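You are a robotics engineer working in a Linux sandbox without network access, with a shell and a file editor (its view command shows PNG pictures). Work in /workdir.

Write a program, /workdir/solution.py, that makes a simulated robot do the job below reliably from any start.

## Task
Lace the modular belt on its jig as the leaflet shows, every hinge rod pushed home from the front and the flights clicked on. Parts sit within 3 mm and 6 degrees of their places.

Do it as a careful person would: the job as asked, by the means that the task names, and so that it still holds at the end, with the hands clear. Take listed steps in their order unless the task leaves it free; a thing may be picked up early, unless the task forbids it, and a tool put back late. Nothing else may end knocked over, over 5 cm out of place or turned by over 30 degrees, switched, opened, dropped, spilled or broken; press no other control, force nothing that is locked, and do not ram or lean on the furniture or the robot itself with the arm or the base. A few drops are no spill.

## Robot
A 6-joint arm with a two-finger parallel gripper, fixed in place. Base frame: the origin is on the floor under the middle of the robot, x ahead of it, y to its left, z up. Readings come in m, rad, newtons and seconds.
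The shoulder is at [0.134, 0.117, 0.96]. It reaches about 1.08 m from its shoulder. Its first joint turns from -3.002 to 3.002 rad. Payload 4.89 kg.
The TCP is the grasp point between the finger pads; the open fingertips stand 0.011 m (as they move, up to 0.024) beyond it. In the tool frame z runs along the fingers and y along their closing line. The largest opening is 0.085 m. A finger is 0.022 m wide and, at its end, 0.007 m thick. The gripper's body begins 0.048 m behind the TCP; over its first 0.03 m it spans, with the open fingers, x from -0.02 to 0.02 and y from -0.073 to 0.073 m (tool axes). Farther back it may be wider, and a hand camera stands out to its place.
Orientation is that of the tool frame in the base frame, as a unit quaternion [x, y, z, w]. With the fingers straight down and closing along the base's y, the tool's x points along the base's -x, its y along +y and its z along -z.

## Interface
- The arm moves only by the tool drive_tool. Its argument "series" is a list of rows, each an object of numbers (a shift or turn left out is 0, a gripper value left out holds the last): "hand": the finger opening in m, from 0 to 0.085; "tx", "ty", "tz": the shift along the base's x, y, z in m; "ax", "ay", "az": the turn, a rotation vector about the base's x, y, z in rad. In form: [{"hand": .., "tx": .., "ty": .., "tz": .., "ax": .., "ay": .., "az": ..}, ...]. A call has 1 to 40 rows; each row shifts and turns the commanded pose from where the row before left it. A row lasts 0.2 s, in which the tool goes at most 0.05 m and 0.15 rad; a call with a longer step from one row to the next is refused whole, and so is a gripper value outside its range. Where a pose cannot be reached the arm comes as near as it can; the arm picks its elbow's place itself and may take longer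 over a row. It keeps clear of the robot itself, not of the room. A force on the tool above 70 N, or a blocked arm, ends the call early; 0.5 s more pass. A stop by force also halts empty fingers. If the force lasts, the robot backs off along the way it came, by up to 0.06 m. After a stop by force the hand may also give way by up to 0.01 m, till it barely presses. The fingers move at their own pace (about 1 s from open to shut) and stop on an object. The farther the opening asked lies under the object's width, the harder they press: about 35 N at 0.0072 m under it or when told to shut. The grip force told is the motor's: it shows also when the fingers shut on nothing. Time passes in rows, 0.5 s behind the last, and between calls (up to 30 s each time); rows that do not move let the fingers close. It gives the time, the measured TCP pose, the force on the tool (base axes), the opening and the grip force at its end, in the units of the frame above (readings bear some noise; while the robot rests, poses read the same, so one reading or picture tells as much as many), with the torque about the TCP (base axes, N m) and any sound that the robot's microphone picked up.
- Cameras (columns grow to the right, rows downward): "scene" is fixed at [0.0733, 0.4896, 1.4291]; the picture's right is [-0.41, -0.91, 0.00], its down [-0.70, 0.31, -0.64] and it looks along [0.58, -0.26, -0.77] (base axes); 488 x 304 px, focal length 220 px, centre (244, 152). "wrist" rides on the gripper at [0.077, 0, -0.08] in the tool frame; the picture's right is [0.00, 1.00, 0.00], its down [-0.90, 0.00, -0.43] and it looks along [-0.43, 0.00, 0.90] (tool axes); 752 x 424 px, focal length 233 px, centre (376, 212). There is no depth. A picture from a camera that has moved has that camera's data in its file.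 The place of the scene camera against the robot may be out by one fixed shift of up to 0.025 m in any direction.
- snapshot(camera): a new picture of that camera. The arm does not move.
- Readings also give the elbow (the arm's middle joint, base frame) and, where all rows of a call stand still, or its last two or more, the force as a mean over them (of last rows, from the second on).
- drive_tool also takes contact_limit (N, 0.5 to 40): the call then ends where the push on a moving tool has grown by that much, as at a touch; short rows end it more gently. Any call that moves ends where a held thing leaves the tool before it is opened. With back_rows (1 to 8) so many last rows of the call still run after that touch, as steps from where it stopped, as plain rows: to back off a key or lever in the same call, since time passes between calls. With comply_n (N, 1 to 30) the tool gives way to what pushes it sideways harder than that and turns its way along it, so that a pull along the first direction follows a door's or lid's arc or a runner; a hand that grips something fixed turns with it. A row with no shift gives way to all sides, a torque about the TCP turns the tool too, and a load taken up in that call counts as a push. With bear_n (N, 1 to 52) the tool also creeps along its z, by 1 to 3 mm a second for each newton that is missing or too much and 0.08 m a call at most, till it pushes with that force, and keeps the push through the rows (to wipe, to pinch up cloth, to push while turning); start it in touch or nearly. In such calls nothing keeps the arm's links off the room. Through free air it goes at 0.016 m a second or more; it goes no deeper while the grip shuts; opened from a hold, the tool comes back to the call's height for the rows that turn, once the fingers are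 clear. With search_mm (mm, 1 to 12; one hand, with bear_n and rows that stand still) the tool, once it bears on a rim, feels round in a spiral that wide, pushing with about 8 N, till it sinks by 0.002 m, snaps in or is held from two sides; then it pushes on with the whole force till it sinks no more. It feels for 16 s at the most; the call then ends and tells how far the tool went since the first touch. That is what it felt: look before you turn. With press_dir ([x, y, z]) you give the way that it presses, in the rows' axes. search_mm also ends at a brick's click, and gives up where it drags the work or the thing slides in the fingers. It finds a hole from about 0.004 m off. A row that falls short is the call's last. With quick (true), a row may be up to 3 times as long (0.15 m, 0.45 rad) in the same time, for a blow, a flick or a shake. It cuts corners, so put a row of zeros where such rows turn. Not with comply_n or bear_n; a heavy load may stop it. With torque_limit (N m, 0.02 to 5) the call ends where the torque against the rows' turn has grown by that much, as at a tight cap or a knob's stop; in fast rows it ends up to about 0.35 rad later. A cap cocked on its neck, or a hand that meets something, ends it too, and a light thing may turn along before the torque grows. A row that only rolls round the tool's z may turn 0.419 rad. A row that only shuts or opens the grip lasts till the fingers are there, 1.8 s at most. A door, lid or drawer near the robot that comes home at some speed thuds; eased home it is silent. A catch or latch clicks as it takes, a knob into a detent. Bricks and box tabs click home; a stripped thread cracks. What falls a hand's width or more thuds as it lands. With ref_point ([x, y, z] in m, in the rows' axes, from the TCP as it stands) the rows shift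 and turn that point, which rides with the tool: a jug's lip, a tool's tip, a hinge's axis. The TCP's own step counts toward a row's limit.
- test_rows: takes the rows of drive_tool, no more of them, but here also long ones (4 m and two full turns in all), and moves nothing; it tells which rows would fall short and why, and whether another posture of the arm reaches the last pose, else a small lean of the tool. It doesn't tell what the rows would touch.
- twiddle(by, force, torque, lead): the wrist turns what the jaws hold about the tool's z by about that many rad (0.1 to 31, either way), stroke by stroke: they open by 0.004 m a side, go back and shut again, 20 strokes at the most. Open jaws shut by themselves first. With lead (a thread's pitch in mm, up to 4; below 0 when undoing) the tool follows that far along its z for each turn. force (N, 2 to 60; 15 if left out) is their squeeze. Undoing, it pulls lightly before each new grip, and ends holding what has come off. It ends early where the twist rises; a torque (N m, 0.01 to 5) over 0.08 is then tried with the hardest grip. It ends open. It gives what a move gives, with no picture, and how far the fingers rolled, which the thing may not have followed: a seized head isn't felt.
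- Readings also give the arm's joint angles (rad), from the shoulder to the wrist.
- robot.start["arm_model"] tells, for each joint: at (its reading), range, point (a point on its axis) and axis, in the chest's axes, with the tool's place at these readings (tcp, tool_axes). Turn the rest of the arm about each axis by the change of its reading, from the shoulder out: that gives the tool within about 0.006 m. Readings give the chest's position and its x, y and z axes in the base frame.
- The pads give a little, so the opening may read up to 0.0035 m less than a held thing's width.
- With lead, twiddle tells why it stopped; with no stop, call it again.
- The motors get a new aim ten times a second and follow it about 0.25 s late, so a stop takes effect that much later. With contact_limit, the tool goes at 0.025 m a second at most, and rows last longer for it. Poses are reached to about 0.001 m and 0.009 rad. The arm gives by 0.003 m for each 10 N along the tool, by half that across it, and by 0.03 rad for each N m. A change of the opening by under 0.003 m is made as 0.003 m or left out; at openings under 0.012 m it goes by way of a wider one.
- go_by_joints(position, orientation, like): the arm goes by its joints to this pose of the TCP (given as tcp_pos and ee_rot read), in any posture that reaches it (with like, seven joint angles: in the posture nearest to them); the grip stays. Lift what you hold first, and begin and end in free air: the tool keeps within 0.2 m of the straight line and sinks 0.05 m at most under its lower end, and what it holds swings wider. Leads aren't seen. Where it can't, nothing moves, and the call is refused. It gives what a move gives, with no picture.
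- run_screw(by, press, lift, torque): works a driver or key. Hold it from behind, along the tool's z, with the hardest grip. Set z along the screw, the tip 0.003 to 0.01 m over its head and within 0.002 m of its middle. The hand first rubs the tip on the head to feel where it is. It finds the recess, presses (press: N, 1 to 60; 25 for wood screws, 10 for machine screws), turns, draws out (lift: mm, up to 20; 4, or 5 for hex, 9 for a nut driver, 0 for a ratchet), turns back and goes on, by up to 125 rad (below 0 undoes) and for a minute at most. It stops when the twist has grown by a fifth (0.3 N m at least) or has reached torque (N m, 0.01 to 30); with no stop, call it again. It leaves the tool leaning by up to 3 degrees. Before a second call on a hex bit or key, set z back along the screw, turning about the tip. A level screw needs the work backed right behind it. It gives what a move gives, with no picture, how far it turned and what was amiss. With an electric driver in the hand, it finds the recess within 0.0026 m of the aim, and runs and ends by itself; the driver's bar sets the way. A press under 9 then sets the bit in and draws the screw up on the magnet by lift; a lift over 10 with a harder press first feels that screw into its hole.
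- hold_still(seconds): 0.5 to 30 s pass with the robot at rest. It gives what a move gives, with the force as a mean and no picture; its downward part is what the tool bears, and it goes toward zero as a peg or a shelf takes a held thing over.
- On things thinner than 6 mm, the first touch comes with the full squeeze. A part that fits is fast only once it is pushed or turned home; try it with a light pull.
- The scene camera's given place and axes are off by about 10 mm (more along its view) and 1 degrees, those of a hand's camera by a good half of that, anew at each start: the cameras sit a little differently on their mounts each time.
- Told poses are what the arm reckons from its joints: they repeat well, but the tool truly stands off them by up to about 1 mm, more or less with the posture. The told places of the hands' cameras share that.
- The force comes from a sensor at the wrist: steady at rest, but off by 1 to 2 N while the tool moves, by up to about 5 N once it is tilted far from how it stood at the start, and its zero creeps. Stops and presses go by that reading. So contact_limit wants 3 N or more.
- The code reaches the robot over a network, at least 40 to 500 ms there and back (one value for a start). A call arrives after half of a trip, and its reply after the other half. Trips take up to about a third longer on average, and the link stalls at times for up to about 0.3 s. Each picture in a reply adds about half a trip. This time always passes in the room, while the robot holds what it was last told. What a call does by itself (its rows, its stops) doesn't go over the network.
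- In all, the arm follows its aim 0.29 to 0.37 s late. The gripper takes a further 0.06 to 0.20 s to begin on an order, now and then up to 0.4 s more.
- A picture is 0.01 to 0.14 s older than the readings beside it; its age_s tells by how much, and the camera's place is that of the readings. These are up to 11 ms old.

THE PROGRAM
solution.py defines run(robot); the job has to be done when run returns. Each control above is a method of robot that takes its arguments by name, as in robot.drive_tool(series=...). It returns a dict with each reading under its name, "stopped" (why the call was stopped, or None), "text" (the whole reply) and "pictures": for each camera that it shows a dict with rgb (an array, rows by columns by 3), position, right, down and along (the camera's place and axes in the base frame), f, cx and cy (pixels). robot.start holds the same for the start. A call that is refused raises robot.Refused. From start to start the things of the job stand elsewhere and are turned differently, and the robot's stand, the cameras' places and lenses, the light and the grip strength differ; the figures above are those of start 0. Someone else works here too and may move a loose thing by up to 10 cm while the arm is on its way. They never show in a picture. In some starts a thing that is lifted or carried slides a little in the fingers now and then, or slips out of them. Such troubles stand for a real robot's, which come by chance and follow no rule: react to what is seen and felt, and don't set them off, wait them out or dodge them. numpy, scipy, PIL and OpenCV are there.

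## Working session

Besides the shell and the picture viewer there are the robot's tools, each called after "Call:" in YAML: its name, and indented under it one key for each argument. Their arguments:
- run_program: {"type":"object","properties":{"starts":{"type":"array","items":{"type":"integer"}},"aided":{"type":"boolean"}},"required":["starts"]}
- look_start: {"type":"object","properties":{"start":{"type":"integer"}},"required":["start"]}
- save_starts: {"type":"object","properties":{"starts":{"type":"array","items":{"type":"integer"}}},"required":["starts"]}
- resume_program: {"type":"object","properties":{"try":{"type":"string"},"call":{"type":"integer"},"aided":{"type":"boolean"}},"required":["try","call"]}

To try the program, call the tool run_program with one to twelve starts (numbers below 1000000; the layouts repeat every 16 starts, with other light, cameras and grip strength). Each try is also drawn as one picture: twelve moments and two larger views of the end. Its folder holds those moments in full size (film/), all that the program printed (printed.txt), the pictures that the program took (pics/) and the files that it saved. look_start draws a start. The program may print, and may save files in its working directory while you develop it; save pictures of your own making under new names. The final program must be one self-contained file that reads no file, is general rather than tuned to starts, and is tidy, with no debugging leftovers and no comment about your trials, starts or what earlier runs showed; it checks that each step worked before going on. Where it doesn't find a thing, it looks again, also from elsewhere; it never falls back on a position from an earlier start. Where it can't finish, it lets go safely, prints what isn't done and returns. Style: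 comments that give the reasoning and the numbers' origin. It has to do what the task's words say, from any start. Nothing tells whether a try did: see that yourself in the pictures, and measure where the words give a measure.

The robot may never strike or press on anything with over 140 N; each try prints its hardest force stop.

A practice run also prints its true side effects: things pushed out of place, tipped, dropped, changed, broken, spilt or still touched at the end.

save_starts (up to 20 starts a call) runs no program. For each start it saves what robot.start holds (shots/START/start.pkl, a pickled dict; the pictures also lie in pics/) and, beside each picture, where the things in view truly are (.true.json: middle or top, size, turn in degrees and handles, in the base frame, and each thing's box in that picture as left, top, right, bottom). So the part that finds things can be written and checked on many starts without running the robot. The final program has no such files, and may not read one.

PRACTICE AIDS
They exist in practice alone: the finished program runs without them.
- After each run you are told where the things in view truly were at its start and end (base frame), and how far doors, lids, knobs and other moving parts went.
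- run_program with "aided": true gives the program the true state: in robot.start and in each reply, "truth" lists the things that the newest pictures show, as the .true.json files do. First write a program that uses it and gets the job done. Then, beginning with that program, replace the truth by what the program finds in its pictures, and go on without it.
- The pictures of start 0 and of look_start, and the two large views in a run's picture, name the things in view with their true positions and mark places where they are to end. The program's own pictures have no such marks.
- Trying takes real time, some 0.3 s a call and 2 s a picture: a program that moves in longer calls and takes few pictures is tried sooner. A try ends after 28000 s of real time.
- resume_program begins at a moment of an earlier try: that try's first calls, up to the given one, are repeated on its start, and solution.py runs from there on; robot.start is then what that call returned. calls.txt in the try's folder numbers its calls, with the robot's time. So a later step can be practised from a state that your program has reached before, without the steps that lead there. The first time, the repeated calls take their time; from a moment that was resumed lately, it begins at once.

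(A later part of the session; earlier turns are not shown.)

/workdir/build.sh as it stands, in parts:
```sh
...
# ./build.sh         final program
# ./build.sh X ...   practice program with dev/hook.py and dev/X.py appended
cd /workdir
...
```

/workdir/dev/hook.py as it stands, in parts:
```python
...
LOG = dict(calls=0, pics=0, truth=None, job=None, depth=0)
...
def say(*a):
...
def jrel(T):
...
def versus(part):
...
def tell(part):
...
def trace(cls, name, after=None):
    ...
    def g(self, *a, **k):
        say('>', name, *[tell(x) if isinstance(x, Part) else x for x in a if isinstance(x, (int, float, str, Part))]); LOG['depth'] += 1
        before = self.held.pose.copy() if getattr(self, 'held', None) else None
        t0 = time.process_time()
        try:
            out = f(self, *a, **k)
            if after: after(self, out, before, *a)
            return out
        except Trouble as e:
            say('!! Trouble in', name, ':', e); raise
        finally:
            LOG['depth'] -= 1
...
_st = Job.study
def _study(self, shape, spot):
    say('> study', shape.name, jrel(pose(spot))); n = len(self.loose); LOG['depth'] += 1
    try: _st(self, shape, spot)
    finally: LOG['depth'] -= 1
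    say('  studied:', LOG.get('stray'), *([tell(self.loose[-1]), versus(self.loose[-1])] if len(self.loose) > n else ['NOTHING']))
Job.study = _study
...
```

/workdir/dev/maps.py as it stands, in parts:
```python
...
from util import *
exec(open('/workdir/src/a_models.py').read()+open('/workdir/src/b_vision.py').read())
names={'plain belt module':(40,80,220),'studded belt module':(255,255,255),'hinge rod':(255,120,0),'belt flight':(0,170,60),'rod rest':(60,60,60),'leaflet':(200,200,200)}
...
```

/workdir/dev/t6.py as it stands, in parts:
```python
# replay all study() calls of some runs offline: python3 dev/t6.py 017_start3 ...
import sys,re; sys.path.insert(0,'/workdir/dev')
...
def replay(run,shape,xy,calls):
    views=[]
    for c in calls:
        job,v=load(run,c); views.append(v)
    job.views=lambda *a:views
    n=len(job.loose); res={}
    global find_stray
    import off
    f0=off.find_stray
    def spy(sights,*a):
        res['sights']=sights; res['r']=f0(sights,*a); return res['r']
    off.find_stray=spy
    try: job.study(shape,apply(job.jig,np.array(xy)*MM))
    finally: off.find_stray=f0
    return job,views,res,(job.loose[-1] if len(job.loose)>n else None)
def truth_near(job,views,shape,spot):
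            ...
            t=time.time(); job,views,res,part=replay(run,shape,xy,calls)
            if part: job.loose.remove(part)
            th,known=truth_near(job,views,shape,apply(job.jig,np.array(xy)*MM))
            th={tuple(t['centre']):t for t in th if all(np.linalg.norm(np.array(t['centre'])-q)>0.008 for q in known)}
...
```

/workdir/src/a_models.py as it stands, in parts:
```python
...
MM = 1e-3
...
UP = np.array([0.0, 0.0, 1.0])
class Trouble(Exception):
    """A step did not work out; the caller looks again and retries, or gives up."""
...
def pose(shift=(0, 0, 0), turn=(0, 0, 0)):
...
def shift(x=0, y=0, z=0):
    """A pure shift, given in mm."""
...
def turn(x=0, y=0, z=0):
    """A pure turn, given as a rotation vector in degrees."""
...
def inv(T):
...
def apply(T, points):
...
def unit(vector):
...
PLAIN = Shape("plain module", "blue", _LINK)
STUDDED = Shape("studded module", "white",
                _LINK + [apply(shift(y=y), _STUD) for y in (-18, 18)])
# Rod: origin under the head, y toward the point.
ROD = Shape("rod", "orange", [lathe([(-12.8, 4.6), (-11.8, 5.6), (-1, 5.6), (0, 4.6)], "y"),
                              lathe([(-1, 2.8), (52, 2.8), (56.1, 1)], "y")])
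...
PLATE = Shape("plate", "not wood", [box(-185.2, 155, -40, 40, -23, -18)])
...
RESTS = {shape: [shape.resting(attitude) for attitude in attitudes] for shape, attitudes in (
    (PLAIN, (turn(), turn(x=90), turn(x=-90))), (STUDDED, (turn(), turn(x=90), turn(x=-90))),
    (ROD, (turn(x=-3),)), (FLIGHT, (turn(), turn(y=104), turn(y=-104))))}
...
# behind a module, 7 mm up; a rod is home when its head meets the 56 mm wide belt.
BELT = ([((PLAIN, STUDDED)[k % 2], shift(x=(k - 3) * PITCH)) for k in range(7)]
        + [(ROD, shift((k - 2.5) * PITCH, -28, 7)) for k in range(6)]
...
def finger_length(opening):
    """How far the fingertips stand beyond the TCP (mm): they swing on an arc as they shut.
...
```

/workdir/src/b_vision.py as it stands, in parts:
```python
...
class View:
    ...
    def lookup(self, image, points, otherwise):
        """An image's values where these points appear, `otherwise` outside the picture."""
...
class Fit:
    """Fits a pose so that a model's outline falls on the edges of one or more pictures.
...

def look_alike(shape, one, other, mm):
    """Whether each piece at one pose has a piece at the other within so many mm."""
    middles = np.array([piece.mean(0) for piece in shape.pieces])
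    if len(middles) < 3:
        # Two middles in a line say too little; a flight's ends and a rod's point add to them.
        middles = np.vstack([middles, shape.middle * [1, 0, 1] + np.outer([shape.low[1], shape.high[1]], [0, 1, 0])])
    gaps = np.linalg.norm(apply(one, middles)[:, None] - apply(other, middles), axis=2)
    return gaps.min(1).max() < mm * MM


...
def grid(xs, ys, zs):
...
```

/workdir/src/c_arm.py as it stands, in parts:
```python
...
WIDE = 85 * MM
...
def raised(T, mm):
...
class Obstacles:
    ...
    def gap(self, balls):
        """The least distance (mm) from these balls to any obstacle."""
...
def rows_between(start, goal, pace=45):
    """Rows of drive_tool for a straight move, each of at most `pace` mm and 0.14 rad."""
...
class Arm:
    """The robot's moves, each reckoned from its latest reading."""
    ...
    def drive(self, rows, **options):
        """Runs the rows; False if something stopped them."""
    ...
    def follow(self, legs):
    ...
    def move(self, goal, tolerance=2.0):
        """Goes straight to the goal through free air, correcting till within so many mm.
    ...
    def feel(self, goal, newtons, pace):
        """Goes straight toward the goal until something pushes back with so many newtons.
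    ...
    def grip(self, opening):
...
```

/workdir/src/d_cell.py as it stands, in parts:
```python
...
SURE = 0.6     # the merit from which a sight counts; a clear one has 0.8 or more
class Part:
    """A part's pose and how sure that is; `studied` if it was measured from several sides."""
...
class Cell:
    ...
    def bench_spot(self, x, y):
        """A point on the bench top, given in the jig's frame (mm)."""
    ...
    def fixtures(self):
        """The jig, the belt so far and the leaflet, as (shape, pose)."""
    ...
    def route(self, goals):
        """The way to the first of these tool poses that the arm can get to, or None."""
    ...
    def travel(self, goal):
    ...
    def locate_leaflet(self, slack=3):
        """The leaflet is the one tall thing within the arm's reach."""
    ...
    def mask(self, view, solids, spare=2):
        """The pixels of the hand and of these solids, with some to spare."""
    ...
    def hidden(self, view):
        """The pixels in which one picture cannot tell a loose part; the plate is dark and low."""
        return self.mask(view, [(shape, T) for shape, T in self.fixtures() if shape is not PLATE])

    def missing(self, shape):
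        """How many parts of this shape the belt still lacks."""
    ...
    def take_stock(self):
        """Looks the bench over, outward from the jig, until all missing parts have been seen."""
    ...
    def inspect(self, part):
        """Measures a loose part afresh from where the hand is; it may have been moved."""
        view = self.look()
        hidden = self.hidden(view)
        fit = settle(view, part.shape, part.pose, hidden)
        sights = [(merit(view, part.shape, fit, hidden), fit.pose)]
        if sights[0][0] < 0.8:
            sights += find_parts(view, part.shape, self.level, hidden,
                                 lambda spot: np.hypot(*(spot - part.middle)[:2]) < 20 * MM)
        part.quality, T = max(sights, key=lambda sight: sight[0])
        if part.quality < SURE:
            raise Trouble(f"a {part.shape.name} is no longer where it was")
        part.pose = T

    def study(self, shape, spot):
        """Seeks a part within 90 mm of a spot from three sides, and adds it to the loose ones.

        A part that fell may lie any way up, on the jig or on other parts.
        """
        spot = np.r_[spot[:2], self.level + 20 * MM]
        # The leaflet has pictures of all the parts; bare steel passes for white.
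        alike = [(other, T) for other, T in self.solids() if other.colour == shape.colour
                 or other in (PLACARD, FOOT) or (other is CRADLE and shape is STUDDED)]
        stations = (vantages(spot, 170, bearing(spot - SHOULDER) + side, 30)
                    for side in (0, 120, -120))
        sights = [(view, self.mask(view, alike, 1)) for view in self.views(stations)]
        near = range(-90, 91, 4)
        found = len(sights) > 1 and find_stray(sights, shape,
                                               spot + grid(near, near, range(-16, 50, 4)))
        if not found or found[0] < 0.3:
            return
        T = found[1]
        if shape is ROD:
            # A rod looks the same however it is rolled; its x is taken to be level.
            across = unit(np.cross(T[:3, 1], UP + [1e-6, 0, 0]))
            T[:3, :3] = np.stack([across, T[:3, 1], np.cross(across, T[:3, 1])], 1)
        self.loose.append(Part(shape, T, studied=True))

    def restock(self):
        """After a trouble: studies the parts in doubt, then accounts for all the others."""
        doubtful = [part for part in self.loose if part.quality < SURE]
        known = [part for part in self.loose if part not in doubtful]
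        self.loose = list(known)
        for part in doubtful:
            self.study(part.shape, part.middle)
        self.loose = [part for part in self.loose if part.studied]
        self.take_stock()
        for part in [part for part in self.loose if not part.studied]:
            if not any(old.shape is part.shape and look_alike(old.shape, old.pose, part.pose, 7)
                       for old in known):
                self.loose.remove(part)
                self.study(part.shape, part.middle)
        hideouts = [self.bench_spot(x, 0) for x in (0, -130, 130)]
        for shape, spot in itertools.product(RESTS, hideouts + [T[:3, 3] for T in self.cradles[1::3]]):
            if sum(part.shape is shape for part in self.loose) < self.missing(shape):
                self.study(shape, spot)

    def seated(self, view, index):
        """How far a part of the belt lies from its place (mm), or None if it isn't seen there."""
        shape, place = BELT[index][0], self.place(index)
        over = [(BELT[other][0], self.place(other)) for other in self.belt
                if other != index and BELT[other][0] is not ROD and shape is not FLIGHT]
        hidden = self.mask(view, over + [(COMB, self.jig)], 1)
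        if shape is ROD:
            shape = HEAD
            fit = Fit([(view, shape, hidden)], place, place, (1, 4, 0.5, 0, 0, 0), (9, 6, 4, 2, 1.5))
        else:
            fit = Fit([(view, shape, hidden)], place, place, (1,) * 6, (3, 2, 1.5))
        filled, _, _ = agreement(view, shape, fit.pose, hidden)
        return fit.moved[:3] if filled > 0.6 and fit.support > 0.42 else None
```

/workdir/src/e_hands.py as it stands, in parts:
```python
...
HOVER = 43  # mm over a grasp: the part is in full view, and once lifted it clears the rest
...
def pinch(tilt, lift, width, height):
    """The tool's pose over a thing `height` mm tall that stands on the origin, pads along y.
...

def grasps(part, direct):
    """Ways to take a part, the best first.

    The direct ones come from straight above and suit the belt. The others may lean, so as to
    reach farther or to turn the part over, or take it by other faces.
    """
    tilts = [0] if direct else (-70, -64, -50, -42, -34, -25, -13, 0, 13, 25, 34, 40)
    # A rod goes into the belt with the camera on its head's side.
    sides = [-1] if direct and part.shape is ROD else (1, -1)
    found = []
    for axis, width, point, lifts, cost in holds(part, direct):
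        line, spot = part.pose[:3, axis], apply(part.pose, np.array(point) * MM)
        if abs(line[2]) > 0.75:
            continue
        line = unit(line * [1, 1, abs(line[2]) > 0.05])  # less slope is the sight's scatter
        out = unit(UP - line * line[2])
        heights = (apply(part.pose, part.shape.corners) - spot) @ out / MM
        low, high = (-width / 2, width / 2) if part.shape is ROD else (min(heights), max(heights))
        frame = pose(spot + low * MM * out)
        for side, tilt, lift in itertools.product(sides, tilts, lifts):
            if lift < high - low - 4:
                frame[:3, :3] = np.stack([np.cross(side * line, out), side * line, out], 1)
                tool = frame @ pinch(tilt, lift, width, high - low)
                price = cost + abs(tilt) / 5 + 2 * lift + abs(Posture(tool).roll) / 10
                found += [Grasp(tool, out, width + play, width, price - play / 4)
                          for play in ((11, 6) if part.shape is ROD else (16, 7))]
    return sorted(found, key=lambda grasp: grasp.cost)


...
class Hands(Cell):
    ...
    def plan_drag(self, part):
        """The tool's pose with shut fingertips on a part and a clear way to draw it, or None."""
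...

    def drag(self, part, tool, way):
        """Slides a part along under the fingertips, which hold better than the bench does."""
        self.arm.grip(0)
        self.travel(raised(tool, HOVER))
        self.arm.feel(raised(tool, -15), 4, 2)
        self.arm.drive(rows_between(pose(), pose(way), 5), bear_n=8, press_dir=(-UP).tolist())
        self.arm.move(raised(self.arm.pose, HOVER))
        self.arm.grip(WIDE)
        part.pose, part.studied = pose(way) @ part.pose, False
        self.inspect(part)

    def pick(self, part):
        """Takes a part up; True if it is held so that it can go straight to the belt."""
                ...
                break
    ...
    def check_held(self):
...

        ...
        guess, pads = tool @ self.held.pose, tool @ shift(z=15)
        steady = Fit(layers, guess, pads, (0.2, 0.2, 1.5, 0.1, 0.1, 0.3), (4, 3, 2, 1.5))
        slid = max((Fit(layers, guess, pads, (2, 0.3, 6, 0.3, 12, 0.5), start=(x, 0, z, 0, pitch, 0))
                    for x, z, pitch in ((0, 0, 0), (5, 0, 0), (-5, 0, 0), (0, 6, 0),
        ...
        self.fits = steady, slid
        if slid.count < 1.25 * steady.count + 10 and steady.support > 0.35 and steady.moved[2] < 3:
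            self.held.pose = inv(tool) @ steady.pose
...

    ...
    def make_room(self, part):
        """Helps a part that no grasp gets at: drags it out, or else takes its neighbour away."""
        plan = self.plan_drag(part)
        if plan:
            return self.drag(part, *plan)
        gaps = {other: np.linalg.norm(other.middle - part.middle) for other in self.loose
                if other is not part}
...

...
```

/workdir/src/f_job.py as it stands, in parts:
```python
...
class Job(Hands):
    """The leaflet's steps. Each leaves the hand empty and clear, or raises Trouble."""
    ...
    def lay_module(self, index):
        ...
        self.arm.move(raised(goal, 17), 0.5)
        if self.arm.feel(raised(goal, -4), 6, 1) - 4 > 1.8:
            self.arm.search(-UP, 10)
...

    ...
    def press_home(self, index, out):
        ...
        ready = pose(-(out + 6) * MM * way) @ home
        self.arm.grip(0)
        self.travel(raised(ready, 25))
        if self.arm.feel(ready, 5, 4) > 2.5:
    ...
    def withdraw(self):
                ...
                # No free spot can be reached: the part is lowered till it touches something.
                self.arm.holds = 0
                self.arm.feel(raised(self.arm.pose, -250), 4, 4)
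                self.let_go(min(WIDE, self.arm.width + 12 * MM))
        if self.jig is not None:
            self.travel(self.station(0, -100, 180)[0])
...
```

```bash
cd /workdir; python3 - <<'EOF'
import re
def sub(p,a,b,n=1):
    s=open(p).read(); assert s.count(a)>=1,(p,a); open(p,'w').write(s.replace(a,b) if n==0 else s.replace(a,b,n))
A,B,C,D,E,F=['src/'+f for f in ('a_models.py','b_vision.py','c_arm.py','d_cell.py','e_hands.py','f_job.py')]
sub(A,"# Rod: origin under the head","MODULES = PLAIN, STUDDED\n# Rod: origin under the head")
sub(A,"[((PLAIN, STUDDED)[k % 2], shift","[(MODULES[k % 2], shift")
sub(B,"def look_alike(",'''def tell_faces(views, T):
    """A module's pose, turned over if need be: its outline is the same upside down.

    The pocket for the tooth, 12 by 20 mm, is a dark patch in the underside.
    """
    def squareness(view, T):
        clear = not view.lookup(view.blocked, apply(T, pocket), 1).any()
        return clear * unit(T[:3, 3] - view.camera[:3, 3]) @ T[:3, 2]

    pocket, face = grid(range(-4, 5, 2), range(-8, 9, 2), [0]), grid((-9, 9), range(-24, 25, 4), [0])
    over = shift(z=7) @ turn(x=180) @ shift(z=-7)
    view, under = max(itertools.product(views, (T, T @ over)), key=lambda pair: squareness(*pair))
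    light = [view.lookup(view.rgb.sum(2), apply(under, points), 0) for points in (pocket, face)]
    return under if np.percentile(light[0], 15) < 0.8 * np.median(light[1]) else under @ over


def look_alike(''')
sub(D,'''        part.pose = T

    def study''','''        part.pose = tell_faces([view], T) if part.shape in MODULES else T

    def study''')
sub(D,'''        """Seeks a part within 90 mm of a spot from three sides, and adds it to the loose ones.

        A part that fell may lie any way up, on the jig or on other parts.
        """''','''        """Seeks a part within 90 mm of a spot from three sides; gives it, or None.

        A part that fell may lie any way up, on the jig or on other parts.
        """''')
sub(D,'''        if not found or found[0] < 0.3:
            return
        T = found[1]
        if shape is ROD:''','''        if not found or found[0] < 0.35:
            return None
        T = found[1]
        if shape in MODULES:
            T = tell_faces([view for view, _ in sights], T)
        if shape is ROD:''')
sub(D,"        self.loose.append(Part(shape, T, studied=True))\n","        return Part(shape, T, studied=True)\n")
s=open(D).read()
i=s.index('    def restock('); j=s.index('    def seated(')
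s=s[:i]+'''    def restock(self):
        """After a trouble: studies the parts in doubt, then accounts for all the others."""
        def add(*parts):
            self.loose += [part for part in parts if part][:1]

        doubtful = [part for part in self.loose if part.quality < SURE]
        known = [part for part in self.loose if part not in doubtful]
        self.loose = list(known)
        for part in doubtful:
            add(self.study(part.shape, part.middle))
        self.locate_leaflet()
        self.loose = [part for part in self.loose if part.studied]
        self.take_stock()
        # One picture will not do for a part that turns up at a new spot.
        for part in [part for part in self.loose if not part.studied]:
            if not any(old.shape is part.shape and look_alike(old.shape, old.pose, part.pose, 7)
                       for old in known):
                self.loose.remove(part)
                add(self.study(part.shape, part.middle), part.quality > 0.75 and part)
        hideouts = ([self.bench_spot(x, 0) for x in (0, -130, 130)]
                    + [T[:3, 3] for T in self.cradles[1::3]])
        for shape, spot in itertools.product(RESTS, hideouts):
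            if sum(part.shape is shape for part in self.loose) < self.missing(shape):
                add(self.study(shape, spot))

'''+s[j:]
open(D,'w').write(s)
sub(D,'''        """The pixels in which one picture cannot tell a loose part; the plate is dark and low."""
        return self.mask(view, [(shape, T) for shape, T in self.fixtures() if shape is not PLATE])''',
'''        """The pixels in which one picture cannot tell a loose part; the plate is dark and low."""
        return self.mask(view, [(shape, T) for shape, T in self.fixtures() if shape is not PLATE]
                         + [(part.shape, part.pose) for part in self.loose if part.studied])''')
# grip and slips
sub(E,'''        self.arm.grip(0)
        if abs(self.arm.width - grasp.width)''','''        # Asked for 7.2 mm under the width, the jaws press their hardest. Were they told to
        # shut, they would swing down onto a part that slipped out.
        self.arm.grip(max(0, grasp.width - 9 * MM))
        if abs(self.arm.width - grasp.width)''')
sub(E,'''        self.arm.holds = 0
        self.arm.drive(3 * Arm.REST)  # fingers that have lost their part shut meanwhile
        if self.held and self.arm.width < 3 * MM:
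''','''        if self.held and not self.arm.holds:
''')
sub(E,'''        steady = Fit(layers, guess, pads, (0.2, 0.2, 1.5, 0.1, 0.1, 0.3), (4, 3, 2, 1.5))
''','''        steady = max((Fit(layers, guess, pads, (0.2, 0.2, 1.5, 0.1, 0.1, 0.3), (4, 3, 2, 1.5),
                          start=(0, 0, z, 0, 0, 0)) for z in (0, 6)), key=lambda fit: fit.count)
''')
sub(E," and steady.support > 0.35 and steady.moved[2] < 3:"," and steady.support > 0.35:")
sub(E,'''                tool = frame @ pinch(tilt, lift, width, high - low)
''','''                tool = frame @ pinch(tilt, lift, width, high - low)
                if part.shape in MODULES and axis == 0 and not spans_knuckles(tool, part.pose):
                    continue
''')
sub(E,"def grasps(part, direct):",'''def spans_knuckles(tool, T):
    """Whether pads that close across a module's round knuckles meet them squarely.

    They must cover 18 mm of the line at the bores' height, or they ride up or fall in a gap.
    """
    x, _, z = apply(inv(tool) @ T, grid([0], range(-27, 28), [7])).T / MM
    return np.sum((abs(x) < 10) & (z < finger_length(54 * MM) - 2) & (z > -15)) >= 18


def grasps(part, direct):''')
s=open(E).read()
i=s.index('    def drag('); j=s.index('    def pick(')
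s=s[:i]+'''    def drag(self, part):
        """Slides a part along under the fingertips, which hold better than the bench does."""
        if not part.studied:
            self.travel(raised(self.plan_drag(part)[0], HOVER))
            self.inspect(part)
        plan = self.plan_drag(part)
        if plan:
            tool, way = plan
            self.travel(raised(tool, HOVER))
            self.arm.grip(0)
            self.arm.feel(raised(tool, -15), 4, 2)
            self.arm.drive(rows_between(pose(), pose(way), 5), bear_n=8, press_dir=(-UP).tolist())
            self.arm.move(raised(self.arm.pose, HOVER))
            self.arm.grip(WIDE)
            part.pose, part.studied = pose(way) @ part.pose, False
            self.inspect(part)

'''+s[j:]
open(E,'w').write(s)
sub(E,'''        plan = self.plan_drag(part)
        if plan:
            return self.drag(part, *plan)
''','''        if self.plan_drag(part):
            return self.drag(part)
''')
sub(F,'''                self.arm.holds = 0
                self.arm.feel(raised''','''                self.arm.feel(raised''')
H='dev/hook.py'
sub(H,'''n = len(self.loose); LOG['depth'] += 1
    try: _st(self, shape, spot)''','''LOG['depth'] += 1
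    try: p = _st(self, shape, spot)''')
sub(H,"*([tell(self.loose[-1]), versus(self.loose[-1])] if len(self.loose) > n else ['NOTHING']))","*([tell(p), versus(p)] if p else ['NOTHING'])); return p")
sub('dev/t6.py',"try: job.study(shape,apply(job.jig,np.array(xy)*MM))","try: part=job.study(shape,apply(job.jig,np.array(xy)*MM))")
sub('dev/t6.py',"(job.loose[-1] if len(job.loose)>n else None)","part")
sub('dev/t6.py',"            if part: job.loose.remove(part)\n","")
EOF
cat > dev/x6.py <<'EOF'

# practice only: lets go of some parts near the jig, to exercise the recovery
DROP = dict(dice=None, done=set(), share=0.3)
_approach = Job.approach
def _dropping(self, place, lead):
    if DROP['dice'] is None:
        DROP['dice'] = np.random.default_rng(int(self.robot.start['pictures']['wrist']['rgb'].sum()) % 100000)
    dice, key = DROP['dice'], len(self.belt)
    if key not in DROP['done']:
        DROP['done'].add(key)
        if dice.random() < DROP['share']:
            goal = lead @ place @ inv(self.held.pose)
            legs = self.route([goal])
            poses = [T for leg in legs for T in leg]
            far = dice.choice([0.0, 0.02, 0.04, 0.07, 0.11, 0.3])
            k = next(i for i, T in enumerate(poses) if np.hypot(*(T - goal)[:2, 3]) <= far + 1e-6)
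            self.arm.follow([poses[:k + 1]])
            say('INJECT drop of', self.held.shape.name, 'at', jrel(self.arm.pose @ self.held.pose))
            self.arm.holds = 0
            step = np.clip(goal[:3, 3] - self.arm.pose[:3, 3], -0.012, 0.012) * [1, 1, 0] * dice.random()
            w = self.arm.width
            self.arm.drive([dict(tx=step[0], ty=step[1], hand=w + 0.008)] + [dict(tx=step[0], ty=step[1])] * 2 + Arm.REST)
            self.arm.grip(max(0, w - 0.009))
            raise Trouble("a part was let go for practice")
    return _approach(self, place, lead)
Job.approach = _dropping
EOF
./build.sh x6; python3 dev/t6.py 017_start3:140 017_start4:135 017_start7:92; cat dev/t2.py | head -40
```

```text
1924 solution.py
017_start3 [140, 142, 145] studded module [-130.0, 0.0] 4s merit 0.86 FOUND [-197.  100.  -13.] tilt 0
017_start4 [135, 137, 140] plain module [-264.0, 325.7] 4s merit 0.88 FOUND [-268.  328.  -17.] tilt 0 | true [-268.  328.  -18.] tilt 0
017_start7 [92, 94, 96] plain module [42.9, -100.8] 4s merit 0.8 FOUND [  43. -101.  -17.] tilt 1 | true [  42. -101.  -19.] tilt 0
# offline: can every part of every layout be planned for?
exec(open('/workdir/dev/off.py').read())
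import time
JIGS={0:(0.510,0.438),1:(.363,.506),2:(.511,.569),4:(.468,.397),5:(.51,.514),6:(.429,.512),7:(.469,.619),8:(.431,.587),9:(.29,.502),10:(.44,.577),12:(.435,.51),13:(.473,.467),14:(.436,.44),15:(.507,.444)}
for s,j in JIGS.items():
    job=Job.__new__(Job); job.jig=pose([*j,0.764])@turn(z=-45); job.leaflet=job.jig@shift(20,255,-24)@SHEET_LEAN
    job.belt=set(); job.cradles=[]; job.loose=[]; job.held=None; job.shunned=[]
    th=[]
    for c in ('scene','wrist'):
        for t in json.load(open(f'/workdir/shots/{s}/pics/000_{c}.true.json'))['things']:
            if t['name'] in NAMES and not any(o['name']==t['name'] and o['centre']==t['centre'] for o in th): th.append(t)
    for t in th:
        sh=NAMES[t['name']]; rest=CRADLED_ROD if sh is ROD else RESTS[sh][t['tilt']>20]
        job.loose.append(Part(sh,pose([*t['centre'][:2],0.74])@turn(z=t['yaw'])@rest))
    job.cradles=[p.pose for p in job.loose if p.shape is ROD]
    job.ground=[*apply(job.jig,PLATE.corners),*apply(job.leaflet,grid((-212,212),[0],[0]))]+[p.middle for p in job.loose]
    out=[]; t0=time.time()
    for i,(sh,_) in enumerate(BELT):
        for k in range(4):
            parts=[p for p in job.loose if p.shape is sh]
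            if not parts: break
            part=min(parts,key=lambda part:(not job.direct_grasp(part,job.obstacles(part)),np.linalg.norm(part.middle-job.place(i)[:3,3])))
            g,d=job.plan_grasp(part)
            if g is None: out.append(f'{i}:FAIL r={np.hypot(*(part.middle-SHOULDER)[:2]):.3f}'); job.loose.remove(part); break
            job.loose.remove(part); held=Part(sh,inv(g.tool)@part.pose)
            tilt=np.arcsin(g.tool[2,0])/DEG
            if d:
                if g.opening<0.07 and sh is not ROD or g.tool[2,3]>0.766 and sh is not ROD: out.append(f'{i}:o{g.opening*1e3:.0f}z{(g.tool[2,3]-.74)*1e3:.0f}')
                break
            spots=job.free_spots(None,g.tool[:3,3])
            tool,end=first_found(job.landing(held,g.width+0.012,r,spots,job.obstacles()) for r in RESTS[sh])
            out.append(f'{i}:[r{np.hypot(*(part.middle-SHOULDER)[:2]):.2f} t{-tilt:.0f} w{g.width*1e3:.0f} ->t{-np.arcsin(tool[2,0])/DEG:.0f} up{end[2,2]:.0f} {(apply(inv(job.jig),end[:3,3])[:2]*1e3).round()}]')
            job.loose.append(Part(sh,end))
        job.belt.add(i)
    print(s,f'{time.time()-t0:.1f}s',' '.join(out),flush=True)
```

Call:
run_program:
  starts: [3,4,7,9,0,1,5,10]
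  aided: true

```text
start 3: the program ran to its end; ended at 1557 s after 672 calls; force stops 0; side effects: none; picture: runs/018_start3/film.png
truly, at the start (base frame, m): plain belt module middle [0.118, 0.527, 0.747], turned 37.0 degrees; studded belt module middle [0.266, 0.836, 0.75], turned 112.0 degrees; plain belt module middle [0.055, 0.707, 0.747], turned -54.0 degrees; studded belt module middle [0.121, 0.821, 0.75], turned 152.0 degrees; plain belt module middle [0.404, 0.585, 0.747], turned 173.0 degrees; studded belt module middle [0.205, 0.556, 0.75], turned -33.0 degrees; plain belt module middle [0.163, 0.672, 0.747], turned -178.0 degrees; hinge rod middle [0.53, 0.308, 0.759], turned -40.0 degrees; hinge rod middle [0.556, 0.286, 0.759], turned -40.0 degrees; hinge rod middle [0.582, 0.264, 0.759], turned -40.0 degrees; hinge rod middle [0.608, 0.242, 0.759], turned -40.0 degrees; hinge rod middle [0.634, 0.22, 0.759], turned -40.0 degrees; hinge rod middle [0.66, 0.198, 0.759], turned -40.0 degrees; belt flight middle [0.537, 0.42, 0.751], turned 58.0 degrees; belt flight middle [0.635, 0.349, 0.758], turned -54.0 degrees; belt flight middle [0.68, 0.295, 0.758], turned -46.0 degrees
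truly, at the end (base frame, m): plain belt module middle [0.339, 0.538, 0.771], turned -45.0 degrees; studded belt module middle [0.367, 0.511, 0.778], turned -45.0 degrees; plain belt module middle [0.453, 0.424, 0.771], turned -45.0 degrees; studded belt module middle [0.424, 0.453, 0.774], turned -44.0 degrees; plain belt module middle [0.283, 0.594, 0.771], turned -45.0 degrees; studded belt module middle [0.312, 0.566, 0.774], turned -45.0 degrees; plain belt module middle [0.396, 0.481, 0.771], turned -45.0 degrees; hinge rod middle [0.292, 0.575, 0.77], turned -45.0 degrees; hinge rod middle [0.32, 0.547, 0.77], turned -45.0 degrees; hinge rod middle [0.348, 0.519, 0.771], turned -46.0 degrees; hinge rod middle [0.378, 0.489, 0.77], turned -45.0 degrees; hinge rod middle [0.406, 0.462, 0.77], turned -45.0 degrees; hinge rod middle [0.435, 0.434, 0.77], turned -130.0 degrees; belt flight middle [0.537, 0.42, 0.751], turned 58.0 degrees; belt flight middle [0.312, 0.566, 0.797], turned 135.0 degrees; belt flight middle [0.538, 0.495, 0.747], turned -71.0 degrees
cpu 104 pics 199 belt 14

start 4: the program ran to its end; ended at 879 s after 411 calls; force stops 0; side effects: none; picture: runs/018_start4/film.png
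truly, at the start (base frame, m): plain belt module middle [0.425, 0.628, 0.747], turned 70.0 degrees; studded belt module middle [0.237, 0.526, 0.75], turned 165.0 degrees; plain belt module middle [0.309, 0.649, 0.747], turned -76.0 degrees; studded belt module middle [0.297, 0.459, 0.75], turned -35.0 degrees; plain belt module middle [0.63, 0.512, 0.747], turned 145.0 degrees; studded belt module middle [0.134, 0.759, 0.75], turned 25.0 degrees; plain belt module middle [0.517, 0.82, 0.747], turned -42.0 degrees; hinge rod middle [0.558, 0.222, 0.759], turned -56.0 degrees; hinge rod middle [0.577, 0.194, 0.759], turned -56.0 degrees; hinge rod middle [0.596, 0.166, 0.759], turned -56.0 degrees; hinge rod middle [0.615, 0.138, 0.759], turned -56.0 degrees; hinge rod middle [0.634, 0.11, 0.759], turned -56.0 degrees; hinge rod middle [0.653, 0.081, 0.759], turned -56.0 degrees; belt flight middle [0.682, 0.332, 0.758], turned -81.0 degrees; belt flight middle [0.752, 0.396, 0.758], turned -43.0 degrees; belt flight middle [0.864, 0.267, 0.758], turned -17.0 degrees
truly, at the end (base frame, m): plain belt module middle [0.389, 0.488, 0.771], turned -45.0 degrees; studded belt module middle [0.474, 0.403, 0.774], turned -44.0 degrees; plain belt module middle [0.502, 0.375, 0.771], turned -45.0 degrees; studded belt module middle [0.418, 0.459, 0.774], turned -45.0 degrees; plain belt module middle [0.445, 0.433, 0.779], turned -45.0 degrees; studded belt module middle [0.531, 0.347, 0.774], turned -44.0 degrees; plain belt module middle [0.559, 0.318, 0.771], turned -46.0 degrees; hinge rod middle [0.399, 0.469, 0.77], turned -44.0 degrees; hinge rod middle [0.426, 0.441, 0.771], turned -44.0 degrees; hinge rod middle [0.455, 0.412, 0.771], turned -45.0 degrees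; hinge rod middle [0.484, 0.385, 0.77], turned -44.0 degrees; hinge rod middle [0.511, 0.356, 0.77], turned 134.0 degrees; hinge rod middle [0.54, 0.328, 0.77], turned -45.0 degrees; belt flight middle [0.418, 0.459, 0.797], turned 135.0 degrees; belt flight middle [0.474, 0.403, 0.797], turned -45.0 degrees; belt flight middle [0.531, 0.347, 0.797], turned -45.0 degrees
cpu 36 pics 110 belt 16

start 7: the program ran to its end; ended at 1322 s after 553 calls; force stops 0; side effects: none; picture: runs/018_start7/film.png
truly, at the start (base frame, m): plain belt module middle [0.436, 0.52, 0.747], turned 81.0 degrees; studded belt module middle [0.241, 0.888, 0.75], turned -99.0 degrees; plain belt module middle [0.136, 0.932, 0.747], turned 42.0 degrees; studded belt module middle [0.275, 0.736, 0.75], turned 59.0 degrees; plain belt module middle [0.466, 0.744, 0.747], turned -124.0 degrees; studded belt module middle [0.398, 0.845, 0.75], turned 119.0 degrees; plain belt module middle [0.147, 0.741, 0.747], turned -110.0 degrees; hinge rod middle [0.524, 0.377, 0.759], turned -54.0 degrees; hinge rod middle [0.544, 0.349, 0.759], turned -54.0 degrees; hinge rod middle [0.564, 0.322, 0.759], turned -54.0 degrees; hinge rod middle [0.584, 0.294, 0.759], turned -54.0 degrees; hinge rod middle [0.604, 0.267, 0.759], turned -54.0 degrees; hinge rod middle [0.624, 0.239, 0.759], turned -54.0 degrees; belt flight middle [0.642, 0.538, 0.751], turned 45.0 degrees; belt flight middle [0.691, 0.372, 0.758], turned -35.0 degrees; belt flight middle [0.781, 0.482, 0.758], turned -19.0 degrees
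truly, at the end (base frame, m): plain belt module middle [0.389, 0.7, 0.771], turned -43.0 degrees; studded belt module middle [0.474, 0.615, 0.774], turned -45.0 degrees; plain belt module middle [0.559, 0.53, 0.771], turned -44.0 degrees; studded belt module middle [0.53, 0.559, 0.774], turned -45.0 degrees; plain belt module middle [0.445, 0.644, 0.771], turned -44.0 degrees; studded belt module middle [0.418, 0.672, 0.774], turned -45.0 degrees; plain belt module middle [0.502, 0.587, 0.771], turned -45.0 degrees; hinge rod middle [0.4, 0.681, 0.77], turned -43.0 degrees; hinge rod middle [0.427, 0.653, 0.77], turned -45.0 degrees; hinge rod middle [0.455, 0.625, 0.77], turned -44.0 degrees; hinge rod middle [0.483, 0.596, 0.77], turned -43.0 degrees; hinge rod middle [0.512, 0.568, 0.77], turned -44.0 degrees; hinge rod middle [0.54, 0.54, 0.77], turned -45.0 degrees; belt flight middle [0.53, 0.559, 0.797], turned -45.0 degrees; belt flight middle [0.418, 0.672, 0.797], turned 136.0 degrees; belt flight middle [0.474, 0.615, 0.797], turned 135.0 degrees
cpu 134 pics 127 belt 16

start 9: the program ran to its end; ended at 1137 s after 453 calls; force stops 0; side effects: none; picture: runs/018_start9/film.png
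truly, at the start (base frame, m): plain belt module middle [0.258, 0.726, 0.747], turned -48.0 degrees; studded belt module middle [0.135, 0.52, 0.75], turned -88.0 degrees; plain belt module middle [-0.042, 0.869, 0.747], turned 66.0 degrees; studded belt module middle [0.024, 0.714, 0.75], turned 136.0 degrees; plain belt module middle [0.447, 0.498, 0.747], turned -17.0 degrees; studded belt module middle [0.327, 0.58, 0.75], turned 136.0 degrees; plain belt module middle [-0.002, 0.601, 0.747], turned -45.0 degrees; hinge rod middle [0.447, 0.352, 0.759], turned -64.0 degrees; hinge rod middle [0.461, 0.321, 0.759], turned -64.0 degrees; hinge rod middle [0.476, 0.291, 0.759], turned -64.0 degrees; hinge rod middle [0.491, 0.26, 0.759], turned -64.0 degrees; belt flight middle [0.484, 0.43, 0.758], turned -25.0 degrees; belt flight middle [0.604, 0.425, 0.747], turned 102.0 degrees; belt flight middle [0.593, 0.322, 0.758], turned -44.0 degrees
truly, at the end (base frame, m): plain belt module middle [0.212, 0.594, 0.771], turned -43.0 degrees; studded belt module middle [0.297, 0.509, 0.774], turned -44.0 degrees; plain belt module middle [0.382, 0.424, 0.771], turned -45.0 degrees; studded belt module middle [0.354, 0.452, 0.774], turned -44.0 degrees; plain belt module middle [0.269, 0.537, 0.771], turned -46.0 degrees; studded belt module middle [0.241, 0.566, 0.774], turned -46.0 degrees; plain belt module middle [0.325, 0.481, 0.771], turned -45.0 degrees; hinge rod middle [0.223, 0.575, 0.77], turned -43.0 degrees; hinge rod middle [0.25, 0.547, 0.77], turned -45.0 degrees; hinge rod middle [0.279, 0.518, 0.77], turned -45.0 degrees; hinge rod middle [0.306, 0.491, 0.77], turned -44.0 degrees; hinge rod middle [0.335, 0.462, 0.77], turned -44.0 degrees;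 hinge rod middle [0.363, 0.433, 0.77], turned -44.0 degrees; belt flight middle [0.241, 0.566, 0.797], turned 133.0 degrees; belt flight middle [0.354, 0.452, 0.797], turned 135.0 degrees; belt flight middle [0.297, 0.509, 0.797], turned 136.0 degrees
cpu 44 pics 98 belt 16

start 0: the program ran to its end; ended at 601 s after 239 calls; force stops 0; side effects: none; picture: runs/018_start0/film.png
truly, at the start (base frame, m): plain belt module middle [0.371, 0.47, 0.747], turned 27.0 degrees; studded belt module middle [0.486, 0.637, 0.75], turned -89.0 degrees; plain belt module middle [0.339, 0.652, 0.747], turned -61.0 degrees; studded belt module middle [0.263, 0.589, 0.75], turned -43.0 degrees; plain belt module middle [0.425, 0.845, 0.747], turned -68.0 degrees; studded belt module middle [0.415, 0.377, 0.75], turned -97.0 degrees; plain belt module middle [0.604, 0.446, 0.747], turned 97.0 degrees; hinge rod middle [0.571, 0.229, 0.759], turned -56.0 degrees; hinge rod middle [0.59, 0.2, 0.759], turned -56.0 degrees; hinge rod middle [0.609, 0.172, 0.759], turned -56.0 degrees; hinge rod middle [0.628, 0.144, 0.759], turned -56.0 degrees; hinge rod middle [0.647, 0.116, 0.759], turned -56.0 degrees; hinge rod middle [0.666, 0.088, 0.759], turned -56.0 degrees; belt flight middle [0.715, 0.428, 0.747], turned -152.0 degrees; belt flight middle [0.754, 0.282, 0.758], turned -70.0 degrees; belt flight middle [0.784, 0.144, 0.758], turned -61.0 degrees
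truly, at the end (base frame, m): plain belt module middle [0.425, 0.523, 0.771], turned -45.0 degrees; studded belt module middle [0.512, 0.534, 0.754], turned -77.0 degrees; plain belt module middle [0.339, 0.652, 0.747], turned -61.0 degrees; studded belt module middle [0.263, 0.589, 0.75], turned -43.0 degrees; plain belt module middle [0.425, 0.845, 0.747], turned -68.0 degrees; studded belt module middle [0.452, 0.495, 0.774], turned -46.0 degrees; plain belt module middle [0.481, 0.466, 0.771], turned -45.0 degrees; hinge rod middle [0.571, 0.229, 0.759], turned -56.0 degrees; hinge rod middle [0.59, 0.2, 0.759], turned -56.0 degrees; hinge rod middle [0.609, 0.172, 0.759], turned -56.0 degrees; hinge rod middle [0.628, 0.144, 0.759], turned -56.0 degrees; hinge rod middle [0.647, 0.116, 0.759], turned -56.0 degrees; hinge rod middle [0.666, 0.088, 0.759], turned -56.0 degrees; belt flight middle [0.715, 0.428, 0.747], turned -152.0 degrees; belt flight middle [0.754, 0.282, 0.758], turned -70.0 degrees; belt flight middle [0.784, 0.144, 0.758], turned -61.0 degrees
cpu 63 pics 73 belt 3

start 1: the program ran to its end; ended at 932 s after 342 calls; force stops 0; side effects: none; picture: runs/018_start1/film.png
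truly, at the start (base frame, m): plain belt module middle [0.168, 0.578, 0.747], turned 52.0 degrees; studded belt module middle [0.021, 0.718, 0.75], turned 150.0 degrees; plain belt module middle [0.31, 0.429, 0.747], turned 119.0 degrees; studded belt module middle [0.263, 0.737, 0.75], turned -145.0 degrees; plain belt module middle [0.367, 0.623, 0.747], turned 17.0 degrees; studded belt module middle [0.471, 0.538, 0.75], turned 53.0 degrees; plain belt module middle [0.307, 0.882, 0.747], turned 147.0 degrees; belt flight middle [0.546, 0.398, 0.758], turned -43.0 degrees; belt flight middle [0.638, 0.39, 0.758], turned -60.0 degrees; belt flight middle [0.649, 0.307, 0.758], turned -40.0 degrees
truly, at the end (base frame, m): plain belt module middle [0.396, 0.481, 0.771], turned -46.0 degrees; studded belt module middle [0.424, 0.453, 0.774], turned -45.0 degrees; plain belt module middle [0.34, 0.537, 0.771], turned -45.0 degrees; studded belt module middle [0.368, 0.509, 0.774], turned -45.0 degrees; plain belt module middle [0.283, 0.594, 0.771], turned -45.0 degrees; studded belt module middle [0.311, 0.566, 0.774], turned -45.0 degrees; hinge rod middle [0.578, 0.498, 0.744], turned -44.0 degrees; hinge rod middle [0.495, 0.58, 0.744], turned -45.0 degrees; hinge rod middle [0.448, 0.291, 0.759], turned -25.0 degrees; hinge rod middle [0.478, 0.276, 0.759], turned -25.0 degrees; hinge rod middle [0.509, 0.262, 0.759], turned -25.0 degrees; hinge rod middle [0.54, 0.247, 0.759], turned -25.0 degrees; belt flight middle [0.552, 0.355, 0.758], turned -45.0 degrees; belt flight middle [0.638, 0.39, 0.758], turned -60.0 degrees; belt flight middle [0.649, 0.307, 0.758], turned -40.0 degrees; rod rest middle [0.465, 0.289, 0.75], turned -25.0 degrees
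cpu 90 pics 100 belt 5

start 5: the program ran to its end; ended at 1118 s after 472 calls; force stops 0; side effects: none; picture: runs/018_start5/film.png
truly, at the start (base frame, m): plain belt module middle [0.432, 0.711, 0.747], turned 44.0 degrees; studded belt module middle [0.264, 0.701, 0.75], turned -4.0 degrees; plain belt module middle [0.56, 0.658, 0.747], turned -19.0 degrees; studded belt module middle [0.449, 0.423, 0.75], turned 162.0 degrees; plain belt module middle [0.367, 0.486, 0.747], turned 42.0 degrees; studded belt module middle [0.193, 0.821, 0.75], turned 85.0 degrees; plain belt module middle [0.389, 0.84, 0.747], turned -80.0 degrees; hinge rod middle [0.705, 0.308, 0.759], turned -80.0 degrees; hinge rod middle [0.711, 0.274, 0.759], turned -80.0 degrees; hinge rod middle [0.717, 0.241, 0.759], turned -80.0 degrees; hinge rod middle [0.723, 0.207, 0.759], turned -80.0 degrees; hinge rod middle [0.729, 0.174, 0.759], turned -80.0 degrees; hinge rod middle [0.735, 0.141, 0.759], turned -80.0 degrees; belt flight middle [0.706, 0.51, 0.758], turned -20.0 degrees; belt flight middle [0.78, 0.454, 0.758], turned -23.0 degrees; belt flight middle [0.88, 0.41, 0.758], turned -13.0 degrees
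truly, at the end (base frame, m): plain belt module middle [0.424, 0.594, 0.771], turned -45.0 degrees; studded belt module middle [0.508, 0.511, 0.778], turned -44.0 degrees; plain belt module middle [0.538, 0.481, 0.771], turned -45.0 degrees; studded belt module middle [0.453, 0.566, 0.774], turned -45.0 degrees; plain belt module middle [0.481, 0.538, 0.771], turned -44.0 degrees; studded belt module middle [0.566, 0.453, 0.774], turned -44.0 degrees; plain belt module middle [0.594, 0.424, 0.771], turned -45.0 degrees; hinge rod middle [0.434, 0.575, 0.77], turned -44.0 degrees; hinge rod middle [0.462, 0.547, 0.77], turned -44.0 degrees; hinge rod middle [0.49, 0.519, 0.771], turned -45.0 degrees; hinge rod middle [0.519, 0.49, 0.77], turned -45.0 degrees; hinge rod middle [0.547, 0.462, 0.77], turned -46.0 degrees; hinge rod middle [0.576, 0.434, 0.77], turned -43.0 degrees; belt flight middle [0.453, 0.566, 0.797], turned -45.0 degrees; belt flight middle [0.608, 0.608, 0.758], turned 135.0 degrees; belt flight middle [0.88, 0.41, 0.758], turned -13.0 degrees
cpu 29 pics 116 belt 14

start 10: the program ran to its end; ended at 1341 s after 567 calls; force stops 0; side effects: none; picture: runs/018_start10/film.png
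truly, at the start (base frame, m): plain belt module middle [0.208, 0.604, 0.747], turned -161.0 degrees; studded belt module middle [0.339, 0.907, 0.75], turned 100.0 degrees; plain belt module middle [0.473, 0.442, 0.747], turned -110.0 degrees; studded belt module middle [0.135, 0.709, 0.75], turned 160.0 degrees; plain belt module middle [0.535, 0.656, 0.747], turned -23.0 degrees; studded belt module middle [0.383, 0.763, 0.75], turned -131.0 degrees; plain belt module middle [0.101, 0.919, 0.747], turned -34.0 degrees; hinge rod middle [0.597, 0.366, 0.759], turned -25.0 degrees; hinge rod middle [0.628, 0.352, 0.759], turned -25.0 degrees; hinge rod middle [0.658, 0.337, 0.759], turned -25.0 degrees; hinge rod middle [0.689, 0.323, 0.759], turned -25.0 degrees; hinge rod middle [0.72, 0.308, 0.759], turned -25.0 degrees; hinge rod middle [0.751, 0.294, 0.759], turned -25.0 degrees; belt flight middle [0.663, 0.527, 0.758], turned -65.0 degrees; belt flight middle [0.591, 0.537, 0.758], turned -54.0 degrees; belt flight middle [0.82, 0.483, 0.758], turned -69.0 degrees
truly, at the end (base frame, m): plain belt module middle [0.354, 0.665, 0.771], turned -44.0 degrees; studded belt module middle [0.495, 0.523, 0.774], turned -44.0 degrees; plain belt module middle [0.467, 0.552, 0.771], turned -44.0 degrees; studded belt module middle [0.439, 0.58, 0.774], turned -44.0 degrees; plain belt module middle [0.41, 0.608, 0.771], turned -44.0 degrees; studded belt module middle [0.382, 0.636, 0.774], turned -46.0 degrees; plain belt module middle [0.523, 0.495, 0.771], turned -45.0 degrees; hinge rod middle [0.364, 0.646, 0.77], turned -44.0 degrees; hinge rod middle [0.391, 0.617, 0.77], turned -45.0 degrees; hinge rod middle [0.42, 0.589, 0.77], turned -43.0 degrees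; hinge rod middle [0.448, 0.561, 0.77], turned -43.0 degrees; hinge rod middle [0.476, 0.532, 0.77], turned -43.0 degrees; hinge rod middle [0.505, 0.504, 0.77], turned -45.0 degrees; belt flight middle [0.439, 0.58, 0.797], turned -44.0 degrees; belt flight middle [0.382, 0.636, 0.797], turned -44.0 degrees; belt flight middle [0.495, 0.523, 0.797], turned -45.0 degrees
cpu 74 pics 136 belt 16
```

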